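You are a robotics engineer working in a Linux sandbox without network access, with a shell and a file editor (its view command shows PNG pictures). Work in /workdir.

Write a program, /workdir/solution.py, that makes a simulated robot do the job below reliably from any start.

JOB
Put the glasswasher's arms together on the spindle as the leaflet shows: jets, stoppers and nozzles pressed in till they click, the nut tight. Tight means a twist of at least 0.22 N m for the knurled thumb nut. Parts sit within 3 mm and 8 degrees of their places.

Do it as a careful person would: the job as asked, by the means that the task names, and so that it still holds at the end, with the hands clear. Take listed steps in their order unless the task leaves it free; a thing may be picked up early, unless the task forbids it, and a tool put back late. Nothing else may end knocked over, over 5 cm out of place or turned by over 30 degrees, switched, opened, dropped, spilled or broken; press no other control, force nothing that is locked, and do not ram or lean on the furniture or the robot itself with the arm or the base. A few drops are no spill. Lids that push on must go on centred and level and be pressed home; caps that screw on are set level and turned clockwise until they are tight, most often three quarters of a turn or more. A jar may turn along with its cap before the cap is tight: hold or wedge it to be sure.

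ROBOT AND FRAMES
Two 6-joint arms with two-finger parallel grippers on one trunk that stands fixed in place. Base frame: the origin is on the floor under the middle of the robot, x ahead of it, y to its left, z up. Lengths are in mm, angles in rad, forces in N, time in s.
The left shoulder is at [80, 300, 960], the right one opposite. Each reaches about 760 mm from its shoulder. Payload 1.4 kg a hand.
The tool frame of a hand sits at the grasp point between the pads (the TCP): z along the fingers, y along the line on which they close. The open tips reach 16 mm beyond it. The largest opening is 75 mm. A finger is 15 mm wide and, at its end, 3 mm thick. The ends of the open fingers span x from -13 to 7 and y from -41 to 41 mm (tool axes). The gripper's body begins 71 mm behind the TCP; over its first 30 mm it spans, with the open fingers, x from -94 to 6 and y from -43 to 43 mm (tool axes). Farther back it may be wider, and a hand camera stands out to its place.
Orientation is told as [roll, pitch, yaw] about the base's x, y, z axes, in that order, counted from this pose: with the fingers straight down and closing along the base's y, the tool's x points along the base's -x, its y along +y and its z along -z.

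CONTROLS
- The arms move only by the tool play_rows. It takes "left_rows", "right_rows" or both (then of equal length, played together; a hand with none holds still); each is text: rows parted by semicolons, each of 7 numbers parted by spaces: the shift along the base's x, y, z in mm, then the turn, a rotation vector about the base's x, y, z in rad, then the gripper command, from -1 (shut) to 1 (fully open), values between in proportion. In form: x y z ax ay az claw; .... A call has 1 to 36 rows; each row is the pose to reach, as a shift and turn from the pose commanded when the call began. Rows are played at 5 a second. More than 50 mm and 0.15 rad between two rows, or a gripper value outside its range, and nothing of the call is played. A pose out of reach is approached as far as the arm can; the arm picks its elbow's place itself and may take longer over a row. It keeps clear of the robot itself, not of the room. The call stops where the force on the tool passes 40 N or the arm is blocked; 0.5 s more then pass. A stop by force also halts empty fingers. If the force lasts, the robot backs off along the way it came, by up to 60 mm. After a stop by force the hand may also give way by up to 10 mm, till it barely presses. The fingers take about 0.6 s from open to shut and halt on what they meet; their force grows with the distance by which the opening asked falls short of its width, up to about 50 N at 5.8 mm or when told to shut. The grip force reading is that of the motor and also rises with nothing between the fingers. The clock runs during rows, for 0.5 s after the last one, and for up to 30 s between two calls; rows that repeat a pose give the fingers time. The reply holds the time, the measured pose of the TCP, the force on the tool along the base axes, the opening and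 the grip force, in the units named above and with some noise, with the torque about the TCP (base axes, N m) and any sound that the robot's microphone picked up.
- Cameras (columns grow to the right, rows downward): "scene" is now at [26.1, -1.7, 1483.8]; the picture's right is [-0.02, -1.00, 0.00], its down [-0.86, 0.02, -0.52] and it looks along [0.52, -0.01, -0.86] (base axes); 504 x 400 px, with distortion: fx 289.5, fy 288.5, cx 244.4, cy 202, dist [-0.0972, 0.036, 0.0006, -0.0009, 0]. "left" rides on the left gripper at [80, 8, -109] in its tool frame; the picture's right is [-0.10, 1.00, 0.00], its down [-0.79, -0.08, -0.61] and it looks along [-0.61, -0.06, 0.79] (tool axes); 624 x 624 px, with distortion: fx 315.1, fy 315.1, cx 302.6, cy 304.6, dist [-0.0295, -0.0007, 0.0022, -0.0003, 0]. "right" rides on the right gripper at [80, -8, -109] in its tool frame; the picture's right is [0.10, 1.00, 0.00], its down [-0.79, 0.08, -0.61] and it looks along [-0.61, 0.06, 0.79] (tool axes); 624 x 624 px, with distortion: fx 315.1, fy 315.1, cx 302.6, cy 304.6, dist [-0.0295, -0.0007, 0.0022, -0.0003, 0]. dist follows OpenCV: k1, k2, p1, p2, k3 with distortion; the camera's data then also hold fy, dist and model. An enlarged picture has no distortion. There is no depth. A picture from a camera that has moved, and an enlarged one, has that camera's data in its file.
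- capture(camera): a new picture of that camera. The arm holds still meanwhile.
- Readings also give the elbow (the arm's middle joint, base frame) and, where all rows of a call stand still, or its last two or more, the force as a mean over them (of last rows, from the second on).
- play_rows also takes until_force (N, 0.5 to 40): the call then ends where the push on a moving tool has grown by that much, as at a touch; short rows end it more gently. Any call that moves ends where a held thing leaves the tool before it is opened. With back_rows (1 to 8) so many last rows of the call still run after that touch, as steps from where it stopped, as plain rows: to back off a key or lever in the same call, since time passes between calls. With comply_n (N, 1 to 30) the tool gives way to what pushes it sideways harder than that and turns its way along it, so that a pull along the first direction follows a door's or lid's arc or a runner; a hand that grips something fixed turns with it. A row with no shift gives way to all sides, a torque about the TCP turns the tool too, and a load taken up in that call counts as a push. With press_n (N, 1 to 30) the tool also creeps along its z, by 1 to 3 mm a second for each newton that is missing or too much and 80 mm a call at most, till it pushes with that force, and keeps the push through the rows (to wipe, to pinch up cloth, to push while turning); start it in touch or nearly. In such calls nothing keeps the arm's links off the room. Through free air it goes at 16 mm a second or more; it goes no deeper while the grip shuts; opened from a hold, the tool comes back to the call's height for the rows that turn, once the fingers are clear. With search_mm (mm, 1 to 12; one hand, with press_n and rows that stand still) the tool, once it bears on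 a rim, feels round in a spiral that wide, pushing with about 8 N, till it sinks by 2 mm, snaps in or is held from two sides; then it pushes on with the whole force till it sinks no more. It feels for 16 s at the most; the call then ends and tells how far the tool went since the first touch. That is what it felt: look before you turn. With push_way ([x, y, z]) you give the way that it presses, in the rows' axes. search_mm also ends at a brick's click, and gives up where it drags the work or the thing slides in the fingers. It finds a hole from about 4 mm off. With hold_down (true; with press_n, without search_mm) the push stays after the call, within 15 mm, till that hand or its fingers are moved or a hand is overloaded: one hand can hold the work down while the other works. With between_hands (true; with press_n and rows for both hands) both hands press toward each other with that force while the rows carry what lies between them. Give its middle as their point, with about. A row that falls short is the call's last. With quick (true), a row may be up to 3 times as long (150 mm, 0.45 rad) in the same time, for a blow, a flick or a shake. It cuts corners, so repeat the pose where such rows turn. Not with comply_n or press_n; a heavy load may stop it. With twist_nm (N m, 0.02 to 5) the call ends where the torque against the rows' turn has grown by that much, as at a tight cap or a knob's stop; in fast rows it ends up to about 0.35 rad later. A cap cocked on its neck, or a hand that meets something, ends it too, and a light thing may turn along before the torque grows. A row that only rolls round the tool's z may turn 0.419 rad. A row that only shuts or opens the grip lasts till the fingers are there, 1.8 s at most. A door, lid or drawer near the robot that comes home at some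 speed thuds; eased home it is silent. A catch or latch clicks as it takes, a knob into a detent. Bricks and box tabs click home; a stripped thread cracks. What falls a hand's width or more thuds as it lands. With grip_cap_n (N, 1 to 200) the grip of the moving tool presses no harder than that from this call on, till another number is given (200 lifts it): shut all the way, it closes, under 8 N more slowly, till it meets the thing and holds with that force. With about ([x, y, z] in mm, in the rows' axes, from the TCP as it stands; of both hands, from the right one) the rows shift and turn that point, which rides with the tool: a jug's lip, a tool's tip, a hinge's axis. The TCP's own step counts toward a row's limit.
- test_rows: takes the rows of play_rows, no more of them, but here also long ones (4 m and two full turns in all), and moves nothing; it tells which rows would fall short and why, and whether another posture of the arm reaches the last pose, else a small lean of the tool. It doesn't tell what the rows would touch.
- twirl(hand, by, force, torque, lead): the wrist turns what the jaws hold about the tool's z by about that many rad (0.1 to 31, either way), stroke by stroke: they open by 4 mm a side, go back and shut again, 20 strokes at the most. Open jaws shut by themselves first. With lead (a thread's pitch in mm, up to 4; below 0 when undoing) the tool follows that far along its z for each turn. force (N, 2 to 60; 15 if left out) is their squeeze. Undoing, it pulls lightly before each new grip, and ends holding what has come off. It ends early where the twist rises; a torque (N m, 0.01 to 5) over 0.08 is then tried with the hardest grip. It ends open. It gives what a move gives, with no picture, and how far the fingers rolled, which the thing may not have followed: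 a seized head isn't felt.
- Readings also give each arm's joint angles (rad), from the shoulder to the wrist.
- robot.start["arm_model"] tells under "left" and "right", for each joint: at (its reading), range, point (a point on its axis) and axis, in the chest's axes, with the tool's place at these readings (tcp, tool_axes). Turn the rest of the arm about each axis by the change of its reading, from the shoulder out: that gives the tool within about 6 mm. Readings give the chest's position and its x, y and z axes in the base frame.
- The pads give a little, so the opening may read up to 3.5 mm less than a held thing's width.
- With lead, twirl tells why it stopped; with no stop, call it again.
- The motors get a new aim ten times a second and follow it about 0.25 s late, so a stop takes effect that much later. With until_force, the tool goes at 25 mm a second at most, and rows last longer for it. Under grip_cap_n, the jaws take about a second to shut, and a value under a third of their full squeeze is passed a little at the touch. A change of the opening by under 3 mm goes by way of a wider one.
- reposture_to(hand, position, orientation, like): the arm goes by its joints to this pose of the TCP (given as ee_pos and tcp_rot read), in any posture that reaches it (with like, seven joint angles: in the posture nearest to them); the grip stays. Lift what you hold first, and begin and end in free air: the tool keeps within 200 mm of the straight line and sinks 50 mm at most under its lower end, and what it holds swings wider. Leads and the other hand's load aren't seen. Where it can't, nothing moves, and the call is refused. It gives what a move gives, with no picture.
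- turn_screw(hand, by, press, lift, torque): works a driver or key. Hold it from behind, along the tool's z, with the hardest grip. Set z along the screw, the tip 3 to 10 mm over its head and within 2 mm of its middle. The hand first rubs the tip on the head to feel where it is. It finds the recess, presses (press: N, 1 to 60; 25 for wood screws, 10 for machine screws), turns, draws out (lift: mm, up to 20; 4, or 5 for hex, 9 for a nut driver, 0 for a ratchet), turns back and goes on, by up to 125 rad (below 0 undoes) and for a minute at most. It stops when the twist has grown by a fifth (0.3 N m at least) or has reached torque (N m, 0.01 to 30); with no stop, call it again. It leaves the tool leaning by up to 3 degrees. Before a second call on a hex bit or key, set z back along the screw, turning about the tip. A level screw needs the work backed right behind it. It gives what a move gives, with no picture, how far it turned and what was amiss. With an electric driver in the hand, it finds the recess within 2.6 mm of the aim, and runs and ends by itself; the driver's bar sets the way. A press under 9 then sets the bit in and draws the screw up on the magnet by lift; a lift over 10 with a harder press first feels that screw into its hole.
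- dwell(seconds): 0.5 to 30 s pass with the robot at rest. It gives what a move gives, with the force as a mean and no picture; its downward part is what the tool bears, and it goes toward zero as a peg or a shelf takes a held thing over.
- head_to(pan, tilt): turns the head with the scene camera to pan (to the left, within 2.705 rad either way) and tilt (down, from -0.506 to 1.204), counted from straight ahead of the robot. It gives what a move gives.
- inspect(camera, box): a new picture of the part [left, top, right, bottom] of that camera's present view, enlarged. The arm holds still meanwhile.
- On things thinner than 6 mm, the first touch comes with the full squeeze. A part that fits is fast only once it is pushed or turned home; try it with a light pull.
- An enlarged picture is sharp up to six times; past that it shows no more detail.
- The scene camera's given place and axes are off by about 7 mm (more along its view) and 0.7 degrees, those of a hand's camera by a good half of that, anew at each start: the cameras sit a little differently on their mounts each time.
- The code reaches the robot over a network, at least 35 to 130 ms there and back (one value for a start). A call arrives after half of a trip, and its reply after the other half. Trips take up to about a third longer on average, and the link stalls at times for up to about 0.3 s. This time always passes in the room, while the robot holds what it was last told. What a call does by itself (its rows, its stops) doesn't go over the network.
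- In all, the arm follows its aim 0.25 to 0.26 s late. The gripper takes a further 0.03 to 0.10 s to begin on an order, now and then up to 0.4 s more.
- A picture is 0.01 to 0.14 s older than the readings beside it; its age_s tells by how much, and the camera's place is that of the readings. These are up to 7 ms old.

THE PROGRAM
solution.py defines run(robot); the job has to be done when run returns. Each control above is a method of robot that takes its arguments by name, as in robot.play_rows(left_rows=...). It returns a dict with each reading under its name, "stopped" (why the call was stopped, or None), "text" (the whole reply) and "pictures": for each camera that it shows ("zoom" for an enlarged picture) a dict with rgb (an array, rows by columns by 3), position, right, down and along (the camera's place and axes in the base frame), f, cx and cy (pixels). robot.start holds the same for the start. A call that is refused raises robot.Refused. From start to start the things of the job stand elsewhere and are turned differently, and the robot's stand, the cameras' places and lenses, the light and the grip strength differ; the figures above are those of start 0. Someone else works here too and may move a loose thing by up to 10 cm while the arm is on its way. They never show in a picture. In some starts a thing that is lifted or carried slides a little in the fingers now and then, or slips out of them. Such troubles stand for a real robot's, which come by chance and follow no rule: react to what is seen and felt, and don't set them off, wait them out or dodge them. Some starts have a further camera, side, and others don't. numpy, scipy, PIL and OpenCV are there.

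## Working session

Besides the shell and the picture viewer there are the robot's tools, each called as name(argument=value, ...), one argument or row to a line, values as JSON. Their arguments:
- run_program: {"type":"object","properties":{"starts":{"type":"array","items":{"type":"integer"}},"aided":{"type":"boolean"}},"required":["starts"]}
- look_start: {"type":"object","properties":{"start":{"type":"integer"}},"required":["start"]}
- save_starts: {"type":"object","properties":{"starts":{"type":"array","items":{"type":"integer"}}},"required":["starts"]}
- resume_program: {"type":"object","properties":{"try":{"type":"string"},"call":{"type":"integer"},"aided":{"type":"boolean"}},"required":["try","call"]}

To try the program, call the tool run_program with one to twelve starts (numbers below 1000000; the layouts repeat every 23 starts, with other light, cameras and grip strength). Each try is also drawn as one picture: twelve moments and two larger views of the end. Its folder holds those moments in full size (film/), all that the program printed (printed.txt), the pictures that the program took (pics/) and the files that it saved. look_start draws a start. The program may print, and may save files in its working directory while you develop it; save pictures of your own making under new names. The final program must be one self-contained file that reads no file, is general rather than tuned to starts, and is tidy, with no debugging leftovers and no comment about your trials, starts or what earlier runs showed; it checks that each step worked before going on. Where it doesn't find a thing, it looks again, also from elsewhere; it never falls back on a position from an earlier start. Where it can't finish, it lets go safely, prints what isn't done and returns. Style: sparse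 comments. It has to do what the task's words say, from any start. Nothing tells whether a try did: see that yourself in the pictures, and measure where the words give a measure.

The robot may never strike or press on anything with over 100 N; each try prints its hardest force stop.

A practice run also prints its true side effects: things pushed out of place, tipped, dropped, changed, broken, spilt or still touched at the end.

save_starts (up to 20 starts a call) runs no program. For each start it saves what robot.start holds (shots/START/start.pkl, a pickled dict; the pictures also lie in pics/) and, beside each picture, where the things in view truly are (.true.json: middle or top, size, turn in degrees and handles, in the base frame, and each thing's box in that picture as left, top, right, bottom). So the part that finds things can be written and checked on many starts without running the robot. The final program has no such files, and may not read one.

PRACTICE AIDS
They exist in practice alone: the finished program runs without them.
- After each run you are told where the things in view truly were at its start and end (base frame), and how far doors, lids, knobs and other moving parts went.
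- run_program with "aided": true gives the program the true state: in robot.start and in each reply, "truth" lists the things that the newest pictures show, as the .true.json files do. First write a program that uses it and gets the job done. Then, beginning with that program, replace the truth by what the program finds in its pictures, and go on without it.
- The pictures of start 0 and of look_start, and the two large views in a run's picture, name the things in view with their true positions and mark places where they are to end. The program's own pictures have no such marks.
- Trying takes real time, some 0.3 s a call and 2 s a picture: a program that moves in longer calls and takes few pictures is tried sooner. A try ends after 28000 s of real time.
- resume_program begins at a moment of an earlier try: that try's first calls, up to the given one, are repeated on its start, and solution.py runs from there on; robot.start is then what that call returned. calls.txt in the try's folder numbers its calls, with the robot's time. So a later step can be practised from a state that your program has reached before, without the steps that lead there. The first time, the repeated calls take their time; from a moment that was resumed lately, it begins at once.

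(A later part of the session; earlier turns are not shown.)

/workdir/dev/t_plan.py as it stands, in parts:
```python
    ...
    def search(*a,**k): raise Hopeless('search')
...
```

```bash
cd /workdir; tail -50 /tmp/mon.log | awk 'NR%4==0' | tr '\n' ';'; W=130 dev/sum.sh 035 '*' '!! |relay|review|STOP|END|Error'
```

```text
00:17:41 1041 1.55;00:21:41 1069 0.49;00:25:41 1073 0.72;00:29:41 1077 0.37;00:33:41 1084 0.47;00:37:41 960 0.39;00:41:42 964 0.22;00:45:42 847 0.08;00:49:42 750 0.45;00:53:42 730 0.14;00:57:42 594 0.34;01:01:42 370 0.11;## 035_start1/log.txt
[75 t168 c96] relay blue jet@[546.1  -2.6 745.2] yaw0.0 tilt0.0 T[375. -30. 740.] h-0 l-180 1.39
[97 t236 c110] !! trouble Missing(<<run_path>.Thing object at 0x7feca3a48830>) ~~~~~~~~~^^^^^^^
[97 t236 c110] !! recover Missing wash arm@[529.  247.9 740.1] yaw-19.5 tilt0.0
[114 t269 c122] review wash arm@[591.3 256.8 740.2] yaw-19.4 tilt0.2 0.85 lacking []
[145 t368 c153] !! trouble Trouble('it does not go down') ~~~~~~~~~~~~~~^^^^^^^^^^^^
[145 t368 c153] !! recover Trouble it does not go down
[205 t513 c190] !! trouble Trouble('it does not click') ~~~~~~~~~~~~~~~^^^^^^^^^^^^^^^^^^^^^^^^^^^^^^^^^^^^^^^
[205 t513 c190] !! recover Trouble it does not click
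[335 t771 c211] !! trouble Trouble('it does not click') ~~~~~~~~~~~~~~~^^^^^^^^^^^^^^^^^^^^^^^^^^^^^^^^^^^^^^^
[335 t771 c211] !! recover Trouble it does not click
[356 t818 c213] !! trouble Missing(<<run_path>.Thing object at 0x7feca3ca1e50>) ~~~~~~~~~^^^^^^^
[356 t818 c213] !! recover Missing blue jet@[393.2 -72.5 741. ] yaw-0.0 tilt0.1
[376 t867 c227] review blue jet@[392.6 -73.  740. ] yaw-0.0 tilt0.0 0.71 lacking []
[523 t1160 c246] relay stopper@[ 632.9 -175.8  739.7] yaw0.0 tilt0.0 T[390. -75. 740.] h-0 l-180 0.91
[664 t1439 c272] !! trouble Missing(<<run_path>.Thing object at 0x7feca39b8f30>) ~~~~~~~~~^^^^^^^
[664 t1439 c272] !! recover Missing rinse arm@[501.1 368.6 739. ] yaw-1.2 tilt0.2
[681 t1471 c277] review rinse arm@[500.5 368.4 739.1] yaw-1.1 tilt0.2 0.62 lacking []
[720 t1559 c292] !! trouble Missing(<<run_path>.Thing object at 0x7feca3a71910>) stopped = self.send(aims[1:] + aims[-1:] * rest, 
[720 t1559 c292] STOP abort troubles
[720 t1559 c292] END left 6 ['bush'] wall 54.77 MB 227
## 035_start2/log.txt
[76 t175 c113] relay blue jet@[474.1 -50.  745.2] yaw0.0 tilt0.0 None None
[76 t175 c118] relay yellow jet@[596.5  20.9 740.7] yaw0.0 tilt0.0 T[345. 150. 740.] h-0 l-180 0.79
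[94 t239 c135] relay blue jet@[474.1 -50.  745.2] yaw0.0 tilt0.0 None None
[94 t239 c146] relay nozzle@[ 531.6 -105.3  745.3] yaw-0.0 tilt0.1 T[330. -15. 740.] h-0 l-180 0.83
[112 t305 c166] relay blue jet@[474.1 -50.  745.2] yaw0.0 tilt0.0 None None
[246 t621 c226] relay blue jet@[474.1 -50.  745.2] yaw0.0 tilt0.0 None None
[246 t621 c232] !! trouble Missing(<<run_path>.Thing object at 0x7f84deeee300>) ~~~~~~~~~~~~~~^^^^^^^^^^^^^^^^^^^^^^^^^^^^^^^^^^^^
[246 t621 c232] !! recover Missing blue jet@[474.1 -50.  745.2] yaw0.0 tilt0.0
[265 t679 c245] review blue jet@[473.9 -50.6 744.6] yaw0.0 tilt0.0 0.60 lacking []
[265 t679 c257] relay blue jet@[473.9 -50.6 744.6] yaw0.0 tilt0.0 None None
[265 t679 c263] !! trouble Missing(<<run_path>.Thing object at 0x7f84dec27690>) ~~~~~~~~~~~~~~^^^^^^^^^^^^^^^^^^^^^^^^^^^^^^^^^^^^
[265 t679 c263] !! recover Missing blue jet@[473.9 -50.6 744.6] yaw0.0 tilt0.0
[282 t745 c274] review blue jet@[474.2 -50.1 744.9] yaw0.0 tilt0.0 0.62 lacking []
[282 t745 c286] relay blue jet@[474.2 -50.1 744.9] yaw0.0 tilt0.0 None None
[282 t745 c291] !! trouble Missing(<<run_path>.Thing object at 0x7f84dec27c40>) ~~~~~~~~~~~~~~^^^^^^^^^^^^^^^^^^^^^^^^^^^^^^^^^^^^
[282 t745 c291] !! recover Missing blue jet@[474.2 -50.1 744.9] yaw0.0 tilt0.0
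[299 t808 c301] review blue jet@[474.3 -50.3 744.9] yaw0.0 tilt0.0 0.57 lacking []
[299 t808 c312] relay blue jet@[474.3 -50.3 744.9] yaw0.0 tilt0.0 None None
[299 t808 c319] !! trouble Missing(<<run_path>.Thing object at 0x7f84dec18210>) ~~~~~~~~~~~~~~^^^^^^^^^^^^^^^^^^^^^^^^^^^^^^^^^^^^
[299 t808 c319] !! recover Missing blue jet@[474.3 -50.3 744.9] yaw0.0 tilt0.0
[316 t871 c328] review blue jet@[474.3 -50.5 744.7] yaw0.0 tilt0.0 0.62 lacking []
[316 t871 c339] relay blue jet@[474.3 -50.5 744.7] yaw0.0 tilt0.0 None None
[316 t871 c345] !! trouble Missing(<<run_path>.Thing object at 0x7f84dec184b0>) ~~~~~~~~~~~~~~^^^^^^^^^^^^^^^^^^^^^^^^^^^^^^^^^^^^
[316 t871 c345] !! recover Missing blue jet@[474.3 -50.5 744.7] yaw0.0 tilt0.0
[333 t932 c355] review blue jet@[474.3 -50.3 744.9] yaw0.0 tilt0.0 0.58 lacking []
[333 t932 c366] relay blue jet@[474.3 -50.3 744.9] yaw0.0 tilt0.0 None None
[333 t932 c372] !! trouble Missing(<<run_path>.Thing object at 0x7f84dec18f30>) ~~~~~~~~~~~~~~^^^^^^^^^^^^^^^^^^^^^^^^^^^^^^^^^^^^
[333 t932 c372] !! recover Missing blue jet@[474.3 -50.3 744.9] yaw0.0 tilt0.0
[350 t994 c381] review blue jet@[474.3 -50.3 744.9] yaw0.0 tilt0.0 0.61 lacking []
[350 t994 c392] relay blue jet@[474.3 -50.3 744.9] yaw0.0 tilt0.0 None None
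[350 t994 c399] !! trouble Missing(<<run_path>.Thing object at 0x7f84dec19630>) ~~~~~~~~~~~~~~^^^^^^^^^^^^^^^^^^^^^^^^^^^^^^^^^^^^
[350 t994 c399] STOP abort troubles
[350 t994 c399] END left 11 ['blue jet'] wall 36.61 MB 227
## 035_start3/log.txt
[76 t176 c95] relay blue jet@[581.4 -79.7 744.9] yaw-0.0 tilt0.0 T[ 435. -120.  740.] h-0 l-180 0.48
[121 t301 c120] !! trouble Trouble('it does not go down') ~~~~~~~~~~~~~~^^^^^^^^^^^^
[121 t301 c120] !! recover Trouble it does not go down
[131 t327 c128] !! trouble Missing(<<run_path>.Thing object at 0x7ff6b1d995b0>) ~~~~~~~~~~~~~^^^^^^^^^^^^
[131 t327 c128] !! recover Missing wash arm@[390. 240. 740.] yaw0.0 tilt0.0
[151 t373 c139] review wash arm@[393.5 239.5 740. ] yaw8.1 tilt0.2 0.73 lacking []
[181 t462 c159] !! trouble Trouble('it does not go down') ~~~~~~~~~~~~~~^^^^^^^^^^^^
[181 t462 c159] !! recover Trouble it does not go down
[191 t488 c165] !! trouble Missing(<<run_path>.Thing object at 0x7ff6b1c7e3c0>) ~~~~~~~~~~~~~^^^^^^^^^^^^
[191 t488 c165] !! recover Missing wash arm@[390. 240. 740.] yaw0.0 tilt0.0
[210 t531 c177] review wash arm@[393.2 239.1 739.9] yaw7.5 tilt0.1 0.77 lacking []
[239 t623 c199] !! trouble Trouble('it does not go down') ~~~~~~~~~~~~~~^^^^^^^^^^^^
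[239 t623 c199] !! recover Trouble it does not go down
[249 t649 c207] !! trouble Missing(<<run_path>.Thing object at 0x7ff6b1c7fa10>) ~~~~~~~~~~~~~^^^^^^^^^^^^
[249 t649 c207] !! recover Missing wash arm@[390. 240. 740.] yaw0.0 tilt0.0
[268 t693 c219] review wash arm@[395.3 240.8 740.1] yaw9.0 tilt0.1 0.74 lacking []
[302 t792 c242] !! trouble Trouble('it does not go down') ~~~~~~~~~~~~~~^^^^^^^^^^^^
[302 t792 c242] STOP abort troubles
[302 t792 c242] END left 17 ['wash arm'] wall 28.34 MB 228
## 035_start5/log.txt
[76 t174 c110] relay blue jet@[ 484.  -236.2  752.5] yaw-134.8 tilt89.6 T[300. -60. 740.] h-0 l-180 4.45
[91 t225 c113] !! trouble Missing(<<run_path>.Thing object at 0x7f575b230f30>) stopped = self.send(aims[1:] + aims[-1:] * rest, **
[91 t225 c113] !! recover Missing blue jet@[301.8 -58.4 769.1] yaw164.7 tilt1.3
[112 t262 c130] review blue jet@[362.3 -69.5 747.7] yaw-12.7 tilt90.1 0.57 lacking []
[160 t388 c150] !! trouble Trouble('it does not click') ~~~~~~~~~~~~~~~^^^^^^^^^^^^^^^^^^^^^^^^^^^^^^^^^^^^^^^
[160 t388 c150] !! recover Trouble it does not click
[361 t741 c181] !! trouble Trouble('it does not go in') ~~~~~~~~~~^^^^^^^^^^^^
[361 t741 c181] !! recover Trouble it does not go in
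[396 t804 c186] !! trouble Trouble('it does not click') ~~~~~~~~~~~~~~~^^^^^^^^^^^^^^^^^^^^^^^^^^^^^^^^^^^^^^^
[396 t804 c186] !! recover Trouble it does not click
[428 t859 c190] !! trouble Trouble('it does not click') ~~~~~~~~~~~~~~~^^^^^^^^^^^^^^^^^^^^^^^^^^^^^^^^^^^^^^^
[428 t859 c190] !! recover Trouble it does not click
[483 t956 c197] !! trouble Trouble('it does not click') ~~~~~~~~~~~~~~~^^^^^^^^^^^^^^^^^^^^^^^^^^^^^^^^^^^^^^^
[483 t956 c197] !! recover Trouble it does not click
[624 t1226 c220] !! trouble Missing(<<run_path>.Thing object at 0x7f575b2a4290>) ~~~~~~~~~^^^^^^^
[624 t1226 c220] STOP abort troubles
[624 t1226 c220] END left 7 ['rinse arm'] wall 47.86 MB 228
## 035_start6/log.txt
[75 t166 c106] relay blue jet@[465.  -70.7 745.5] yaw-0.0 tilt0.0 T[330. -45. 740.] h-0 l-180 2.07
[96 t227 c121] relay nozzle@[524.7 -95.1 745.2] yaw0.0 tilt0.1 T[ 345. -285.  740.] h-0 l-180 0.62
[107 t264 c124] !! trouble Missing(<<run_path>.Thing object at 0x7f50af515910>) ~~~~~~~~~^^^^^^^
[107 t264 c124] !! recover Missing nozzle@[527.1 -94.4 745.1] yaw0.0 tilt0.1
[126 t301 c133] review nozzle@[524.2 -95.2 745.3] yaw-0.0 tilt0.1 0.84 lacking []
[126 t301 c148] relay nozzle@[524.2 -95.2 745.3] yaw-0.0 tilt0.1 T[345. 225. 740.] h-0 l-180 1.34
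[135 t342 c150] !! trouble Missing(<<run_path>.Thing object at 0x7f50af362190>) ~~~~~~~~~^^^^^^^
[135 t342 c150] !! recover Missing nozzle@[524.9 -95.2 745. ] yaw-0.0 tilt0.0
[153 t377 c158] review nozzle@[524.5 -95.2 744.8] yaw-0.0 tilt0.0 0.83 lacking []
[153 t377 c172] relay nozzle@[524.5 -95.2 744.8] yaw-0.0 tilt0.0 T[ 345. -285.  740.] h-0 l-180 1.62
[185 t471 c185] !! trouble Missing(<<run_path>.Thing object at 0x7f50af488f30>) stopped = self.send(aims[1:] + aims[-1:] * rest, *
[185 t471 c185] !! recover Missing wash arm@[597.6 174.9 947.6] yaw-5.6 tilt0.6
[207 t517 c193] review wash arm@[612.6 196.9 740.4] yaw-0.2 tilt0.1 0.84 lacking []
[298 t714 c218] !! trouble Trouble('it does not click') ~~~~~~~~~~~~~~~^^^^^^^^^^^^^^^^^^^^^^^^^^^^^^^^^^^^^^^
[298 t714 c218] !! recover Trouble it does not click
[307 t734 c221] !! trouble Missing(<<run_path>.Thing object at 0x7f50af775e50>) ~~~~~~~~~~~~~^^^^^^^^^^^^
[307 t734 c221] !! recover Missing blue jet@[345. 180. 740.] yaw0.0 tilt0.0
[327 t767 c232] review blue jet@[348.3 181.9 762.2] yaw0.0 tilt180.0 0.41 lacking []
[439 t985 c268] relay blue jet@[348.3 181.9 762.2] yaw0.0 tilt180.0 T[336.9 173.2 748. ] h40 l90 6.89
[443 t1016 c269] !! trouble Trouble('it lies otherwise') ~~~~~~~~~^^^^^^^
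[443 t1016 c269] !! recover Trouble it lies otherwise
[543 t1213 c286] !! trouble Missing(<<run_path>.Thing object at 0x7f50af488e20>) stopped = self.send(aims[1:] + aims[-1:] * rest, 
[543 t1213 c286] STOP abort troubles
[543 t1213 c286] END left 7 ['rinse arm'] wall 43.52 MB 230
## 035_start7/log.txt
[76 t178 c95] relay stopper@[ 549.6 -169.9  739.6] yaw-0.0 tilt0.0 T[345.  15. 740.] h-0 l-180 0.63
[167 t396 c122] !! trouble Trouble('it does not click') ~~~~~~~~~~~~~~~^^^^^^^^^^^^^^^^^^^^^^^^^^^^^^^^^^^^^^^
[167 t396 c122] !! recover Trouble it does not click
[206 t485 c130] !! trouble Missing(<<run_path>.Thing object at 0x7f83a4da7150>) ~~~~~~~~~^^^^^^^
[206 t485 c130] !! recover Missing blue jet@[ 595.3 -175.4  740.2] yaw-0.0 tilt0.0
[225 t526 c141] review blue jet@[ 624.9 -218.1  748. ] yaw125.1 tilt90.8 0.63 lacking []
[249 t587 c144] !! trouble Trouble('it does not click') ~~~~~~~~~~~~~~~^^^^^^^^^^^^^^^^^^^^^^^^^^^^^^^^^^^^^^^
[249 t587 c144] !! recover Trouble it does not click
[331 t739 c170] relay blue jet@[ 624.9 -218.1  748. ] yaw125.1 tilt90.8 T[ 334.4 -120.   748. ] h-0 l90 6.55
[350 t794 c174] !! trouble Missing(<<run_path>.Thing object at 0x7f83a3dfb700>) ~~~~~~~~~~~~~^^^^^^^^^^^^^^^^^^^^^^^^^^^^^
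[350 t794 c174] !! recover Missing blue jet@[ 334.4 -120.   748. ] yaw0.0 tilt90.0
[368 t831 c186] review blue jet@[ 334.1 -109.   747.8] yaw-179.8 tilt90.5 0.57 lacking []
[465 t1019 c202] !! trouble Trouble('it does not go in') ~~~~~~~~~~^^^^^^^^^^^^
[465 t1019 c202] !! recover Trouble it does not go in
[569 t1215 c228] !! trouble Trouble('it does not go in') ~~~~~~~~~~^^^^^^^^^^^^
[569 t1215 c228] !! recover Trouble it does not go in
[661 t1380 c241] STOP abort wall time
[661 t1380 c241] END left 11 ['blue jet'] wall 55.11 MB 227
```

```bash
cd /workdir; awk -F'[][ ]' '$2>=176 && $2<=260' runs/035_start1/log.txt | cut -c1-170 | sed 's/ t[0-9]* c[0-9]*\]/]/' | grep -v "stage"
```

```text
[179] measure wash arm@[547.   47.4 771.5] yaw90.1 tilt0.0 0.58 [ 1.02 -0.72  0.34] [ 0.01 -0.01  0.05] True
[179] == fit blue jet [547.11  -2.57 790.9 ] 0.76
[179] grip right blue jet@[ 396.5 -106.6  740.1] yaw0.0 tilt0.0 T[ 391.7 -109.4  765.8] h30 l30 open 30.00 lift [ 0.  0. 40.]
[183] measure blue jet@[ 396.5 -106.6  740.1] yaw0.0 tilt0.0 0.95 [-0.41 -0.37  0.1 ] [-0.13  0.07  0.  ] True
[186]   at grasp [-0.03  0.36  0.42] [0.2  0.08 0.17]
[187] measure blue jet@[ 396.1 -107.   740.2] yaw-0.0 tilt0.2 0.78 [ 0.07 -0.26 -0.21] [-0.06  0.    0.  ] True
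[188]   closed 14.40 52.20 width 16.00
[190] hold blue jet 0.76 [0.04 0.15 1.11] [-0.72  0.8   0.01]
[190] carry T[542.4  -5.5 816.1] h30 l31 drop 0.00
[192] hold blue jet 0.85 [-0.21  0.08  0.01] [-0.07 -0.   -0.01]
[193]   lower 20.60 [-1.19 -0.75 21.49] [-0.08  0.16 -0.19] F [-4.03 -3.05 -0.03]
[194]   lower 13.60 [ 1.28  0.74 15.66] [ 0.13 -0.2  -0.19] F [0.34 0.5  1.19]
[195] hold blue jet 0.86 [ 0.12 -0.34  0.06] [-0.16 -0.41  0.01]
[195] aim 0.79 [ 0.94 -0.63  0.11]
[195]     line_up [-0.53  0.    0.27] height 10.00
[196]   swung 0 [-0.21  0.52 -1.73] F [-0.2  0.6  1. ]
[197]   pushed nudge [-0.69  0.2  -5.79] F [4.   2.75 1.37]
[197]   entered blue jet right T[542.7  -5.5 816.9] h30 l31 0 push [-0.69  0.2  -5.79]
[198]   push 5 [-0.71 -0.35 -1.26] [-1.96 -0.53  6.62]
[199]   push 10 [-1.86 -1.13 -2.51] [2.02 1.11 8.71]
[200]   push 16 [-3.53 -2.19 -3.44] [-0.04 -0.16 10.71]
[201]   reply play_rows {'stopped': 'stopped in row 8 (right hand): the arm was blocked (hand on something outside); the commanded pose is now the measured one'
[201]   push 22 [-1.41 -0.81 -1.3 ] [ 1.    0.5  16.57]
[202]   reply reposture_to {'heard': 'snap'}
[204]   relaxed [-0.61 -0.2  -0.07] [-1.3  0.   2.5]
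[205]   reply play_rows {'heard': 'pop'}
[205]   lower 12 [0.01 0.24 6.43] [-0.33 -0.07 -0.17] F [ 1.39  0.48 -1.32]
[205] !! trouble Trouble('it does not click') ~~~~~~~~~~~~~~~^^^^^^^^^^^^^^^^^^^^^^^^^^^^^^^^^^^^^^^
[205] !! recover Trouble it does not click
[207] carry T[372.1 175.3 764.4] h60 l32 drop 0.00
[209] hold blue jet 0.73 [-0.26  0.12 -0.25] [-0.12  0.85 -0.  ]
[210]   lower 8.00 [0.35 0.26 7.78] [ 0.62  0.5  -0.15] F [-0.56 -0.27  0.96]
[211]   lower -1.50 [0.73 0.8  0.34] [ 0.47  0.07 -0.24] F [-1.04 -2.02  1.67]
[214] measure blue jet@[375. 180. 740.] yaw0.0 tilt0.0 0.92 [1.35 1.46 1.47] [-0.12 -0.04 -0.  ] True
[214] == fit blue jet [547.11  -2.57 790.9 ] 0.76
[214] grip right blue jet@[376.3 181.5 741.5] yaw-0.0 tilt0.1 T[373.6 176.7 767.2] h60 l30 open 30.00 lift [ 0.  0. 40.]
[217] measure blue jet@[376.3 181.5 741.5] yaw-0.0 tilt0.1 0.92 [-1.24 -0.99 -0.93] [-0.08  0.01 -0.  ] True
[221]   at grasp [0.37 0.55 0.8 ] [-0.02 -0.17  0.18]
[222] measure blue jet@[375.1 180.5 740.5] yaw-0.0 tilt0.2 0.71 [0.39 0.69 0.12] [-0.01  0.06 -0.  ] True
[223]   closed 14.20 52.00 width 16.00
[225] hold blue jet 0.79 [-0.33  0.24 -0.31] [-1.18  1.22  0.  ]
[225] carry T[541.6  -6.1 817.4] h30 l32 drop 0.00
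[227] hold blue jet 0.83 [ 0.18 -0.05  0.86] [-0.1  -0.47  0.  ]
[228]   lower 20.60 [-1.44 -0.02 19.05] [-0.37  0.12 -0.09] F [-4.43 -3.17  0.37]
[229]   lower 13.60 [ 1.07  1.33 15.79] [-0.13 -0.28 -0.1 ] F [ 3.64  2.89 -0.09]
[230] hold blue jet 0.82 [-0.04 -0.19 -0.64] [-0.44  0.31 -0.01]
[230] aim 0.79 [0.65 0.19 0.4 ]
[230]     line_up [-0.55  0.    0.2 ] height 9.14
[231]   swung 0 [-0.39  0.35 -2.07] F [-4.1 -2.5  2. ]
[232]   reply play_rows {'heard': 'snap'}
[232]   pushed nudge [-1.5  -0.98 -6.75] F [4.27 3.   0.45]
[232]   entered blue jet right T[540.7  -6.5 817.5] h30 l31 0 push [-1.5  -0.98 -6.75]
[233]   relaxed [-1.76 -1.15 -0.55] [0.8 0.7 0.3]
[235] == fit blue jet [546.87  97.43 790.9 ] 0.41
[235] grip left blue jet@[376.5 -28.9 741.3] yaw0.0 tilt0.1 T[373.3 -25.7 767.2] h-45 l22 open 30.00 lift [ 0.  0. 40.]
[239] measure blue jet@[376.5 -28.9 741.3] yaw0.0 tilt0.1 0.99 [ 1.11  1.3  -0.31] [ 0.02  0.01 -0.  ] True
[246]   at grasp [-0.91  1.8  -1.92] [ 0.04  0.18 -0.52]
[247] measure blue jet@[377.6 -27.6 740.9] yaw0.0 tilt0.1 0.92 [-0.26 -1.08 -0.03] [0.07 0.03 0.  ] True
[248]   closed 14.50 52.40 width 16.00
[250] hold blue jet 0.94 [ 0.98  0.4  -0.8 ] [1.76 0.88 0.44]
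[250] carry T[539.  100.9 815.3] h-30 l24 drop 0.00
[252] hold blue jet 0.92 [-0.11 -0.23  0.16] [-0.33 -0.35 -0.14]
[253]   lower 20.60 [ 4.35 -3.56 24.37] [-0.32 -0.76 -0.46] F [-2.89  1.22  0.13]
[254]   lower 13.60 [ 2.54  2.96 12.05] [-0.08 -0.03  0.1 ] F [ 3.83 -1.59 -0.08]
[255] hold blue jet 0.92 [ 0.01 -0.06 -0.27] [-0.44 -0.66 -0.03]
[255] aim 0.72 [ 0.82 -0.23  0.29]
[255]     line_up [3.5  0.   0.98] height 5.94
[256]     line_up [ 0.24  0.   -1.45] height 5.18
[257]     line_up [ 0.16  0.   -1.6 ] height 5.17
[258]     line_up [ 0.11  0.   -0.5 ] height 6.61
[259]   swung 0 [-1.79  0.81 -6.24] F [-3.1  1.3  0.1]
[259]   entered blue jet left T[538.8 101.7 816.3] h-30 l22 0 nudge [-1.79  0.81 -6.24]
[260]   reply play_rows {'heard': 'snap'}
[260]   push 5 [-1.81  0.92 -1.62] [ 3.22 -1.79  5.2 ]
```

```bash
cd /workdir; for s in 1 5; do echo "## $s"; grep -aE "== fit|heard|push [0-9]|relaxed|entered|!! tr|lower 12 " runs/035_start$s/log.txt | sed -E "s/ t[0-9]* c[0-9]*\]/]/; s/reply (play_rows|reposture_to|dwell) //; s/'stopped': 'stopped in row [0-9]+ \((right|left) hand\): /STOP /; s/ +/ /g; s/\(hand on.*one//" | cut -c1-100 | awk '/== fit/{printf "\n"} {printf "%s ", $0}' | grep -aE "fit (blue|yellow|stopper)" | sed 's/entered [a-z]* jet/ent/g; s/== fit//; s/{.heard.: //g'; done
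```

```text
## 1
[179]  blue jet [547.11 -2.57 790.9 ] 0.76 [197] ent right T[542.7 -5.5 816.9] h30 l31 0 push [-0.69 0.2 -5.79] [198] push 5 [-0.71 -0.35 -1.26] [-1.96 -0.53 6.62] [199] push 10 [-1.86 -1.13 -2.51] [2.02 1.11 8.71] [200] push 16 [-3.53 -2.19 -3.44] [-0.04 -0.16 10.71] [201] push 22 [-1.41 -0.81 -1.3 ] [ 1. 0.5 16.57] [202] 'snap'} [204] relaxed [-0.61 -0.2 -0.07] [-1.3 0. 2.5] [205] 'pop'} [205] lower 12 [0.01 0.24 6.43] [-0.33 -0.07 -0.17] F [ 1.39 0.48 -1.32] [205] !! trouble Trouble('it does not click') ~~~~~~~~~~~~~~~^^^^^^^^^^^^^^^^^^^^^^^^^^^^^^^^^^^^^^^ 
[214]  blue jet [547.11 -2.57 790.9 ] 0.76 [232] 'snap'} [232] ent right T[540.7 -6.5 817.5] h30 l31 0 push [-1.5 -0.98 -6.75] [233] relaxed [-1.76 -1.15 -0.55] [0.8 0.7 0.3] 
[235]  blue jet [546.87 97.43 790.9 ] 0.41 [259] ent left T[538.8 101.7 816.3] h-30 l22 0 nudge [-1.79 0.81 -6.24] [260] 'snap'} [260] push 5 [-1.81 0.92 -1.62] [ 3.22 -1.79 5.2 ] [261] 'pop'} [261] relaxed [-1.57 0.82 -1.11] [-3.3 0.4 0.8] 
[263]  blue jet [547.19 -35.57 790.9 ] 0.45 [302] ent right T[540. -39.8 816. ] h30 l24 2 push [-1.25 -1.57 -6.12] [303] 'snap'} [303] push 5 [-2.09 -1.43 -1.67] [-0.49 -1.33 7.73] [304] relaxed [-1.73 -1.24 -0.47] [-0.5 0.2 1.1] 
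[306]  blue jet [546.79 130.43 790.9 ] 2.47 [325] ent right T[538.7 125.2 816.8] h30 l53 0 nudge [ 0.17 -0.83 -4.26] [326] push 5 [-0.86 -0.6 -2.86] [-4. -3.17 6.13] [327] push 10 [-1.62 -1.31 -4.31] [3.12 2.65 8.1 ] [328] push 16 [-1.38 -0.96 -1.84] [2.05 1.19 9.41] [331] push 22 [-1.27 -0.77 -2.15] [-1.53 -1.33 22.85] [334] relaxed [-0.44 0.07 -0.59] [2.2 1.5 2.1] [335] lower 12 [1.53 0.44 9.82] [ 0.11 0.12 -0.32] F [ 0.43 0.68 -1.87] [335] !! trouble Trouble('it does not click') ~~~~~~~~~~~~~~~^^^^^^^^^^^^^^^^^^^^^^^^^^^^^^^^^^^^^^^ 
[344]  blue jet [546.79 130.43 790.9 ] 0.12 [356] !! trouble Missing(<<run_path>.Thing object at 0x7feca3ca1e50>) ~~~~~~~~~^^^^^^^ 
[376]  blue jet [546.79 130.43 790.9 ] 0.19 [445] 'snap'} [445] ent left T[543.6 131.2 817.2] h-15 l13 3 push [-0.39 1.13 -6.87] [446] relaxed [-0.44 1.15 -0.76] [-1. 0.9 -1.1] 
[448]  yellow jet [547.27 -68.57 790.9 ] 0.44 [471] ent right T[539.9 -71.9 815.8] h30 l22 0 push [-1.76 -0.86 -4.86] [472] push 5 [-2.33 -1.27 0.5 ] [2.09 1.21 4.01] [473] push 10 [-2.53 -1.49 -1.54] [-4.28 -2.18 10.87] [474] push 16 [-3.74 -2.45 -2.05] [ 2.28 1.15 13.8 ] [475] 'snap'} [475] push 22 [-6.08 -3.96 -5.71] [-1.22 -1.23 23.11] [476] 'pop'} [476] relaxed [-1.85 -1.86 0.4 ] [ 0.9 -0.6 3.1] 
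[478]  yellow jet [546.71 163.43 790.9 ] 2.60 [496] ent right T[538.4 158.2 816. ] h30 l55 0 nudge [-0.98 -0.72 -4.74] [497] 'snap'} [497] push 5 [-1.17 -1.13 -2.59] [-2.92 -3.16 5.87] [498] relaxed [-0.69 -0.53 -0.26] [-0.3 0.6 1.4] 
[500]  stopper [ 547.35 -101.57 790.5 ] 0.41 [520] 'snap'} [520] entered stopper right T[ 544.2 -103.5 817.3] h15 l21 0 push [-0.75 -0.3 -6.07] [521] relaxed [-0.7 -0.28 0.74] [-0.18 0.38 -0.28] 
[543]  stopper [546.63 196.43 790.5 ] 0.12 [621] entered stopper left T[541.4 196.7 815.3] h-15 l10 4 nudge [-0.72 -0.52 -6.61] [622] 'snap'} [622] push 5 [-0.82 0.05 -0.79] [ 2.34 -0.91 2.92] [623] relaxed [ 0.31 -0.42 0.2 ] [-3.7 -0.3 -0.4] 
## 5
[136]  blue jet [ 492.96 -252.69 790.9 ] 0.02 [154] ent right T[ 491. -251.5 816.3] h0 l1 0 push [-0.53 -0.63 -6.76] [155] push 5 [-0.5 -0.21 -1.57] [-0.52 -0.8 2.06] [156] push 10 [-0.42 -0.2 -2.21] [-2.32 -0.7 5.05] [157] 'pop'} [157] push 16 [-0.3 -0.32 -2.69] [-0.47 -0.05 7.93] [158] push 22 [-0.13 -0.3 -3.72] [ 1.19 -0.23 14.1 ] [159] relaxed [-0.52 -0.34 -2.02] [ 1.3 -0.3 2.5] [160] lower 12 [-0.41 -0.24 10.5 ] [-0.55 0.37 0.18] F [-0.42 -0.52 -1.48] [160] !! trouble Trouble('it does not click') ~~~~~~~~~~~~~~~^^^^^^^^^^^^^^^^^^^^^^^^^^^^^^^^^^^^^^^ 
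[169]  blue jet [ 492.96 -252.69 790.9 ] 0.02 [189] ent right T[ 491. -251.4 817.6] h0 l2 0 push [-0.32 -0.33 -7.5 ] [190] push 5 [-0.47 0.37 -1.24] [ 1.48 -0.37 0.95] [191] push 10 [ 0.05 0.07 -1.43] [0.7 0.32 2.15] [192] 'snap'} [192] push 16 [ 0.08 -0.16 -3.79] [ 1.15 -0.26 9.7 ] [193] relaxed [-0.08 -0.17 -2.9 ] [2. 0.6 1.8] 
[195]  blue jet [ 492.86 -152.69 790.9 ] 0.99 [227] ent right T[ 484.8 -154.9 815.7] h15 l32 1 push [-2.18 -1.41 -6.64] [228] 'snap'} [228] push 5 [-2.27 -1.06 -0.92] [-3.71 -1.95 6.46] [229] relaxed [-1.92 -0.98 -0.29] [-1. -0.7 -0.4] 
[231]  blue jet [ 492.99 -285.69 790.9 ] 0.99 [264] ent right T[ 479.8 -286. 817.3] h-0 l31 1 nudge [-1.56 -0.88 -4.58] [265] 'snap'} [265] push 5 [-2.35 -0.47 -0.54] [ 2.78 -0.34 3.71] [266] relaxed [-2.08 -0.47 -0.39] [-0.5 0.1 -0.1] 
[268]  blue jet [ 492.83 -119.69 790.9 ] 6.19 [361] !! trouble Trouble('it does not go in') ~~~~~~~~~~^^^^^^^^^^^^ 
[372]  blue jet [ 492.83 -119.69 790.9 ] 0.07 [390] ent right T[ 491.7 -120.7 816.4] h30 l1 0 push [-1.9 -0.12 -6.13] [391] push 5 [-1.59 -0.54 -0.78] [4.61 2.56 4.24] [392] push 10 [-1.88 -0.67 -2.58] [-3.39 -1.07 9.83] [393] push 16 [-2. -0.73 -3.56] [ 1.54 0.89 12.16] [394] push 22 [-1.84 -0.5 -4.22] [-1.28 -0.16 16.83] [395] relaxed [-0.66 0.03 1.01] [-0.8 0.8 0.1] [396] lower 12 [ 0.85 0.72 14.97] [-0.09 -0.15 0.23] F [-0.26 -0.12 -1.38] [396] !! trouble Trouble('it does not click') ~~~~~~~~~~~~~~~^^^^^^^^^^^^^^^^^^^^^^^^^^^^^^^^^^^^^^^ 
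[404]  blue jet [ 492.83 -119.69 790.9 ] 0.11 [422] ent right T[ 492.5 -119.9 816.7] h30 l-0 0 nudge [-1.73 0.14 -6.8 ] [423] push 5 [-1.76 -0.3 -1.59] [4.51 2.58 3.75] [424] push 10 [-2.02 -0.41 -2.69] [-1.75 -0.21 2.15] [425] push 16 [-1.8 -0.32 -3.95] [-4.42 -0.93 10.63] [426] push 22 [-1.51 -0.06 -4.05] [ 2.59 2.18 15.78] [427] relaxed [-1.38 0.03 -0.49] [-4.2 -1. -0.6] [428] lower 12 [ 4.02 2.02 17.62] [ 0.34 -0.76 0.24] F [ 2.83 1.71 -0.53] [428] !! trouble Trouble('it does not click') ~~~~~~~~~~~~~~~^^^^^^^^^^^^^^^^^^^^^^^^^^^^^^^^^^^^^^^ 
[436]  blue jet [ 492.83 -119.69 790.9 ] 0.18 [456] 'snap'} [456] ent right T[ 491.7 -121.4 816.6] h30 l1 0 push [ 0.58 0.6 -6.43] [457] relaxed [-0.23 0.25 -0.61] [-2.59 -0.59 -0.32] 
[459]  yellow jet [ 493.02 -318.69 790.9 ] 0.00 [477] ent right T[ 490.1 -318.4 816.3] h0 l1 0 push [-0.79 0.33 -6.44] [478] push 5 [-1.08 0.27 -1.59] [ 2.67 -0.64 3.11] [479] push 10 [-1.65 0.3 -2.99] [-4.05 -0.04 8.36] [480] push 16 [-1.6 0.28 -3.66] [ 3.34 -0.14 12.43] [481] push 22 [-1.59 0.25 -3.78] [-1.91 0.16 12.76] [482] relaxed [-1.21 0.23 -1.33] [-0.6 -0.6 0.5] [483] lower 12 [ 3.14 -0.02 16.12] [-0.37 -0.6 0.07] F [ 1.79 -0.09 -0.74] [483] !! trouble Trouble('it does not click') ~~~~~~~~~~~~~~~^^^^^^^^^^^^^^^^^^^^^^^^^^^^^^^^^^^^^^^ 
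[491]  yellow jet [ 493.02 -318.69 790.9 ] 0.00 [509] ent right T[ 489.7 -318.3 819.1] h0 l0 0 nudge [-1.85 0.1 -5.01] [510] 'snap'} [510] push 5 [-1.2 0.07 -2.33] [ 4.23 -0.26 3.21] [511] relaxed [-1.3 0.08 -2.04] [2.3 0. 2.1] 
[513]  yellow jet [492.8 -86.69 790.9 ] 0.77 [542] 'snap'} [542] ent right T[485.3 -90.1 816.3] h29 l30 1 nudge [-2.52 -0.62 -5.88] [543] relaxed [-2.64 -0.42 0.73] [1.4 0.4 0.2] 
[545]  stopper [ 493.05 -351.69 790.5 ] 0.13 [561] entered stopper right T[ 489. -350.8 818.3] h0 l11 0 nudge [-1.79 0.2 -5.11] [562] 'snap'} [562] push 5 [-1.67 0.13 -0.16] [ 3.4 -0.54 3.43] [563] relaxed [-1.55 0.11 0.23] [ 1.1 -0.4 0.5] 
[565]  stopper [492.77 -53.69 790.5 ] 0.13 [583] entered stopper right T[490.4 -55. 818.2] h30 l11 0 nudge [-1.78 -1.66 -5.93] [584] 'snap'} [584] push 5 [-1.73 -1.24 -1.09] [3.5 1.56 2.9 ] [585] relaxed [-1.89 -0.99 -0.56] [ 1. -0.4 -0.4] 
```

```bash
cd /workdir; cat > dev/seg.sh <<'E'
#!/bin/bash
# seg.sh RUN_START lo hi [egrep pattern]
awk -F'[][ ]' -v a=$2 -v b=$3 '$2>=a && $2<=b' /workdir/runs/$1/log.txt | sed -E "s/ t[0-9]* c[0-9]*\]/]/; s/reply (play_rows|reposture_to|dwell) //; s/ +/ /g; s/\[ /[/g; s/ \]/]/g; s/~+\^+//" | grep -aE "${4:-.}" | cut -c1-${W:-130}
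E
chmod +x dev/seg.sh; grep -an "^15[5-8]" runs/035_start5/calls.txt | cut -c1-200; dev/seg.sh 035_start1 543 622 "fit|grip|carry|aim|line_up|swung|pushed|twist|entered"
```

```text
155:155 378.1 s play_rows
156:156 379.9 s play_rows
157:157 381.7 s play_rows
158:158 383.4 s play_rows
[543] == fit stopper [546.63 196.43 790.5] 0.12
[543] grip left stopper@[391. -74.9 740.4] yaw0.0 tilt0.1 T[388.3 -72.2 766.6] h-45 l12 open 34.90 lift [0. 0. 40.]
[558] carry T[541. 197.2 814.9] h-15 l11 drop 0.00
[563] aim 0.66 [1.07 -0.41 0.09]
[563] line_up [4.65 0. 3.57] height 5.64
[564] line_up [-2.17 0. -2.43] height 8.57
[565] line_up [1.73 0. 2.1] height 10.67
[566] line_up [0.12 0. 0.48] height 12.05
[567] swung 0 [2.5 -0.39 -0.68] F [-2.7 -0.1 2.8]
[568] pushed nudge [2.54 -0.39 -0.28] F [4.61 -1.42 2.83]
[569] pushed push [2.7 -0.42 -1.11] F [0.83 -0.09 7.35]
[570] twist -30.00 [4.58 -1.9 4.26] F [-5.26 1.76 3.81]
[571] aim 0.72 [0.25 -1.12 0.01]
[576] aim 0.67 [1.8 -0.57 0.44]
[576] line_up [-0.87 0. 0.96] height 7.68
[577] line_up [2.15 0. 1.02] height 8.14
[578] line_up [0.38 0. 1.67] height 10.03
[579] line_up [0.38 0. 1.41] height 11.73
[580] line_up [0.37 0. 1.55] height 13.97
[581] line_up [0.3 0. 0.98] height 14.96
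[582] swung 1 [3.22 -0.36 -0.72] F [-3.7 0. 2.4]
[583] pushed nudge [3.01 -0.45 -0.16] F [5.01 -0.74 2.05]
[584] pushed push [2.63 -0.37 -1.77] F [0.09 0.25 8.22]
[585] twist -30.00 [4.01 -2.46 3.76] F [-2.61 0.74 4.68]
[586] aim 0.72 [0.13 -1.68 0.16]
[591] aim 0.67 [1.12 -0.22 0.09]
[591] line_up [0.98 0. 0.9] height 9.71
[592] line_up [0.35 0. 0.92] height 9.88
[593] line_up [0.24 0. 0.74] height 10.59
[594] swung 2 [3.13 -1.74 -1.04] F [-5.7 0.6 3.3]
[595] pushed nudge [2.9 -1.69 -0.27] F [4.43 -1.25 1.96]
[596] pushed push [2.46 -1.59 -1.95] F [-2.29 0.64 8.36]
[597] twist -30.00 [4.25 -2.28 4.01] F [-4.66 1.4 3.21]
[598] aim 0.71 [0.19 -1.26 -0.04]
[603] aim 0.70 [1.33 -0.42 0.18]
[603] line_up [-1.99 0. 0.01] height 10.78
[604] line_up [1.36 0. 0.58] height 11.08
[605] line_up [-1.76 0. -0.36] height 14.63
[606] line_up [1.43 0. -0.36] height 15.15
[607] line_up [0.22 0. -0.47] height 15.19
[608] swung 3 [2.56 1.22 -0.42] F [-1.8 0.6 3.]
[609] pushed nudge [2.26 1.3 -0.] F [4.61 -1.07 1.64]
[610] pushed push [1.79 1.4 -1.68] F [-3.08 0.46 7.74]
[611] twist -30.00 [1.95 -1.7 4.06] F [-5.91 1.71 3.42]
[612] aim 0.74 [0.46 -1.14 0.11]
[617] aim 0.64 [0.73 -0.3 0.41]
[617] line_up [2.07 0. 3.62] height 10.29
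[618] line_up [1.64 0. 1.02] height 10.26
[619] line_up [0.44 0. 1.69] height 12.52
[620] line_up [0.44 0. 0.87] height 12.43
[621] swung 4 [-0.72 -0.52 -6.61] F [-6.4 0.9 1.3]
[621] entered stopper left T[541.4 196.7 815.3] h-15 l10 4 nudge [-0.72 -0.52 -6.61]
```

```bash
cd /workdir; cat > dev/t_swing.py <<'E'
import re,glob,sys,numpy as np
def v(s): return np.array([float(x) for x in s.split()])
for f in sorted(glob.glob(f'/workdir/runs/{sys.argv[1]}_start*/log.txt')):
    print('#',f[-10:-8]); row=''
    for l in open(f,errors='ignore'):
        if '== fit' in l: kind=l.split('== fit ')[1][:4]
        if m:=re.search(r'grip (\w)',l): side=m[1]
        if m:=re.search(r'carry T\[.*\] h(\S+) l(\S+)',l):
            if row and 'sw' in row: print(row.replace('sw',''))
            h=np.radians(float(m[1])); row=f'{kind} {side} h{m[1]} l{m[2]}:'
        if m:=re.search(r'line_up \[(.*)\] height (\S+)',l): lu=v(m[1]); ht=float(m[2])
        if m:=re.search(r'swung (\d) \[(.*?)\]',l):
            o=v(m[2]); row+=f' sw|{ht:.0f}>{o[0]:.1f},{o[1]:.1f},{o[2]:.1f}'
        if m:=re.search(r'entered .* (\d) (\w+) \[(.*)\]',l):
            o=v(m[3]); row+=f' IN {m[2][:2]} {o[0]:.1f},{o[1]:.1f}'
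    if 'sw' in row: print(row.replace('sw',''))
E
python dev/t_swing.py 035
```

```text
# t1
bush l h-30 l31: |7>-1.4,-0.3,-5.8 IN nu -1.4,-0.3
wash l h-89 l38: |6>-0.7,-0.3,-0.5 IN pu -1.7,-0.1
wash l h-90 l30: |6>-0.5,0.1,-7.7 IN nu -0.5,0.1
blue r h30 l31: |10>-0.2,0.5,-1.7 IN pu -0.7,0.2
blue r h30 l32: |9>-0.4,0.3,-2.1 IN pu -1.5,-1.0
blue l h-30 l24: |7>-1.8,0.8,-6.2 IN nu -1.8,0.8
blue r h30 l19: |6>1.1,-0.1,1.1 |7>0.9,0.8,0.3 |6>-0.7,-1.1,-2.0 IN pu -1.2,-1.6
blue r h30 l50: |10>0.2,-0.8,-4.3 IN nu 0.2,-0.8
blue l h-15 l13: |18>5.8,-1.8,-0.2 |15>2.9,-1.9,-0.5 |28>4.0,-2.8,-0.2 |9>1.0,1.1,-2.6 IN pu -0.4,1.1
yell r h30 l21: |9>0.5,0.2,-0.7 IN pu -1.8,-0.9
yell r h30 l55: |10>-1.0,-0.7,-4.7 IN nu -1.0,-0.7
stop r h15 l20: |7>-0.9,-0.5,-2.4 IN pu -0.8,-0.3
stop l h-15 l11: |12>2.5,-0.4,-0.7 |15>3.2,-0.4,-0.7 |11>3.1,-1.7,-1.0 |15>2.6,1.2,-0.4 |12>-0.7,-0.5,-6.6 IN nu -0.7,-0.5
slee l h-30 l23: |9>2.7,-0.4,-0.9 IN pu -1.4,1.2
rins l h1 l23: |6>1.2,1.8,-5.3 IN nu 1.2,1.8
# t2
bush r h30 l29: |5>0.1,-1.1,-6.2 IN nu 0.1,-1.1
wash l h-79 l45: |8>-0.7,-0.0,-4.2 IN nu -0.7,-0.0
blue r h15 l22: |10>-0.7,0.3,-2.0 IN pu -0.7,-0.0
blue l h-30 l32: |8>0.1,0.6,-3.8 IN nu 0.1,0.6
blue r h15 l39: |10>0.4,-0.5,-1.9 IN pu 0.2,-0.3
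yell r h15 l11: |4>-1.0,-0.7,-2.3 IN pu -0.9,-0.3
yell l h-30 l22: |5>-0.9,1.4,-3.5 IN nu -0.9,1.4
# t3
bush l h-30 l39: |7>0.1,0.6,-6.8 IN nu 0.1,0.6
wash l h-66 l45: |2>-1.6,1.0,-9.7 IN nu -1.6,1.0
wash l h-66 l45: |1>-3.3,0.4,-12.2 IN nu -3.3,0.4
wash l h-66 l45: |0>-2.8,1.3,-6.5 IN nu -2.8,1.3
wash l h-65 l45: |4>0.2,-0.1,-3.3 IN pu -1.5,2.9
# t5
bush r h15 l38: |9>-1.8,-0.7,-7.6 IN nu -1.8,-0.7
wash r h89 l30: |9>-1.9,0.5,-9.2 IN nu -1.9,0.5
blue r h-0 l1: |5>-0.6,-0.8,-2.9 IN pu -0.5,-0.6
blue r h-0 l1: |6>-0.7,0.7,-3.4 IN pu -0.3,-0.3
blue r h15 l31: |10>1.2,-0.1,0.0 |8>-0.3,0.8,-1.1 IN pu -2.2,-1.4
blue r h0 l31: |6>1.2,-0.2,-0.3 |9>-1.6,-0.9,-4.6 IN nu -1.6,-0.9
blue r h120 l-36: |10>-1.0,-0.5,-2.8 |10>-0.7,-2.4,-2.5 |7>-0.0,-2.6,-1.7 |8>0.4,1.0,-0.8 |8>-0.5,-0.5,-1.9 |7>0.6,-0.1,-1.7 |10>-1.9,0.7,-1.8 |6>0.5,-2.4,-2.3
blue r h30 l1: |9>0.1,1.0,-2.8 IN pu -1.9,-0.1
blue r h30 l1: |3>-1.7,0.1,-6.8 IN nu -1.7,0.1
blue r h30 l1: |7>0.1,0.5,-2.6 IN pu 0.6,0.6
yell r h0 l0: |7>-1.6,0.4,-2.4 IN pu -0.8,0.3
yell r h-0 l1: |5>-1.9,0.1,-5.0 IN nu -1.9,0.1
yell r h30 l31: |8>1.3,-0.5,0.7 |8>-2.5,-0.6,-5.9 IN nu -2.5,-0.6
stop r h-0 l12: |9>-1.8,0.2,-5.1 IN nu -1.8,0.2
stop r h30 l12: |4>-1.8,-1.7,-5.9 IN nu -1.8,-1.7
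slee l h-45 l49: |6>0.7,-0.8,-1.6 IN No -2.6,3.5
# t6
bush l h-30 l38: |5>0.7,0.3,-5.2 IN nu 0.7,0.3
wash l h-79 l45: |6>-0.6,-0.0,-5.5 IN nu -0.6,-0.0
blue r h15 l13: |44>5.6,3.5,-1.3 |45>8.8,4.2,-2.0 |15>3.4,0.5,-3.3 IN No 4.1,0.6
blue r h15 l13: |8>-1.4,-1.1,-4.6 IN nu -1.4,-1.1
blue r h15 l22: |10>-1.0,-0.2,-3.5 IN nu -1.0,-0.2
blue r h15 l14: |6>-1.2,-1.1,-6.6 IN nu -1.2,-1.1
yell r h15 l12: |6>-1.9,-0.4,-5.0 IN nu -1.9,-0.4
yell r h30 l31: |9>0.7,0.4,-1.9 IN pu -0.6,-0.7
blue l h-30 l22: |7>-0.4,0.2,-2.5 IN pu -0.8,0.7
stop r h15 l12: |5>-1.4,0.5,-5.9 IN nu -1.4,0.5
stop l h-30 l22: |8>-1.2,1.1,-5.2 IN nu -1.2,1.1
slee l h-30 l39: |7>-0.7,-0.0,-4.7 IN nu -0.7,-0.0
# t7
bush r h30 l30: |2>-2.0,-0.8,-7.6 IN nu -2.0,-0.8
wash l h-79 l38: |5>-0.2,-0.5,-3.5 IN nu -0.2,-0.5
blue r h30 l24: |9>-0.2,-0.2,-0.1 IN pu -1.4,-1.0
blue r h15 l31: |5>-2.3,-1.0,-6.0 IN nu -2.3,-1.0
blue l h-30 l22: |8>-0.9,1.2,-5.8 IN nu -0.9,1.2
blue r h30 l31: |9>-1.1,0.3,-4.2 IN nu -1.1,0.3
blue r h30 l24: |10>-1.0,-0.9,-2.9 IN pu -1.0,-0.3
yell r h15 l13: |4>1.6,-0.1,-0.7 IN tw -1.8,-0.8
yell r h30 l41: |4>-0.9,-1.9,-1.3 IN pu -2.1,-1.3
blue r h-0 l70: |7>-0.0,-0.1,0.2 |9>-0.1,0.2,0.0 |7>0.6,-1.8,0.2 |13>1.5,2.9,0.2 |5>-0.5,0.3,0.4 |10>1.7,0.6,0.4 |6>-0.6,1.8,0.6 |10>1.4,0.5,0.8
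blue r h-0 l70: |11>0.8,-0.0,-0.5 |7>0.3,-0.6,-0.3 |8>0.1,-1.5,-0.3 |11>0.9,1.9,0.0 |4>-0.3,-0.7,-0.5 |8>1.5,1.2,-0.4 |8>-0.4,0.8,-0.5 |8>1.1,-1.1,-0.3
blue r h0 l70: |8>1.4,0.4,0.7 |9>0.1,0.3,0.9 |9>0.6,-1.1,0.5 |6>0.9,2.6,0.6 |7>-1.0,-0.9,1.4 |11>2.5,0.1,1.0 |6>-0.2,0.9,1.3
```

```bash
cd /workdir; W=150 dev/seg.sh 035_start6 246 300 | grep -v "hold blue" | head -60
```

```text
[246] measure blue jet@[370.3 -379.5 740.3] yaw-0.0 tilt0.0 0.85 [0.16 -0.12 -0.16] [0.09 0.07 -0.] True
[247] closed 14.40 57.30 width 16.00
[249] carry T[535.9 -105.7 814.6] h15 l13 drop 0.00
[252] lower 20.60 [0.24 -0.57 19.84] [0.17 0.5 -0.53] F [5.21 1.92 -0.22]
[253] lower 13.60 [0.85 -0.18 12.53] [0.25 0.39 -0.52] F [5.34 2.26 -0.09]
[254] aim 0.74 [1.24 1.19 0.59]
[254] line_up [0.84 0. -0.32] height 6.14
[255] line_up [0.42 0. 3.18] height 10.66
[256] line_up [0.18 0. -2.19] height 15.74
[257] line_up [0.19 0. 3.61] height 25.49
[258] line_up [-0.66 0. 1.09] height 29.12
[259] line_up [1.17 0. 1.71] height 37.90
[260] line_up [-0.3 0. 0.93] height 44.00
[261] swung 0 [5.62 3.54 -1.27] F [-0.1 0.4 3.9]
[262] pushed nudge [4.72 2.95 -0.78] F [5.28 1.67 2.17]
[263] pushed push [4.66 2.57 -1.43] F [2.8 1.94 2.84]
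[264] twist -30.00 [5.21 3.25 3.03] F [-3.44 -1.29 6.77]
[265] aim 0.72 [0.75 0.94 0.04]
[268] lower 20.60 [6.24 4.02 17.9] [0.93 -0.04 0.03] F [-1.25 -0.17 0.59]
[269] lower 13.60 [2.48 2.07 12.79] [0.24 -0.12 0.08] F [5.93 2.11 0.23]
[270] aim 0.76 [1.62 0.68 0.67]
[270] line_up [-1.28 0. 3.01] height 6.62
[271] line_up [0.53 0. 2.84] height 14.27
[272] line_up [-0.04 0. 4.34] height 19.33
[273] line_up [-0.08 0. 3.2] height 23.83
[274] line_up [-0.68 0. 4.32] height 31.18
[275] line_up [-0.28 0. 3.35] height 35.21
[276] line_up [-0.3 0. 5.12] height 44.76
[277] swung 1 [8.79 4.25 -1.97] F [-5.1 -2.4 2.6]
[278] pushed nudge [5.91 3.54 -1.31] F [5.19 2.16 1.8]
[279] pushed push [5.39 2.91 -2.26] F [2.73 1.72 2.9]
[280] twist -30.00 [6.05 3.32 2.49] F [-4.88 -2.12 4.2]
[281] aim 0.74 [1.05 1.08 0.2]
[284] lower 20.60 [-2.77 1.06 19.82] [0.58 0.77 0.28] F [0.59 0.74 -1.22]
[285] lower 13.60 [5.21 2. 16.] [0.34 -0.55 0.14] F [5.57 1.96 0.2]
[286] aim 0.76 [2.63 1.31 1.32]
[286] line_up [-0.84 0. 3.97] height 9.25
[287] line_up [-0.26 0. 2.87] height 11.06
[288] line_up [-0.47 0. -0.22] height 14.91
[289] swung 2 [3.43 0.48 -3.28] F [-3.5 -1.3 2.8]
[290] pushed nudge [3.62 0.52 -2.77] F [4.63 2.07 1.71]
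[291] pushed push [3.87 0.17 -3.08] F [4.01 2.3 3.53]
[292] twist -30.00 [3.66 2.02 1.33] F [-5.75 -2.91 4.49]
[292] entered blue jet right T[541. -100.5 820.4] h-15 l15 2 None [4.12 0.6 -3.67]
[293] push 5 [4.2 0.85 2.99] [4.61 1.51 5.68]
[294] push 10 [3.9 1.3 0.59] [-4.37 -2.09 11.68]
[295] push 16 [3.09 1.2 -0.62] [1.5 0.41 13.99]
[296] push 22 [3.2 1.5 -2.69] [-3.09 -1.62 23.05]
[297] relaxed [7.77 3.67 3.38] [-2.2 -0.5 0.7]
[298] lower 12 [1.6 -0.07 10.37] [0.74 -0.05 0.23] F [3.81 2.07 -0.92]
[298] !! trouble Trouble('it does not click') 
[298] !! recover Trouble it does not click
[300] carry T[341.1 173.4 764.5] h60 l17 drop 0.00
```

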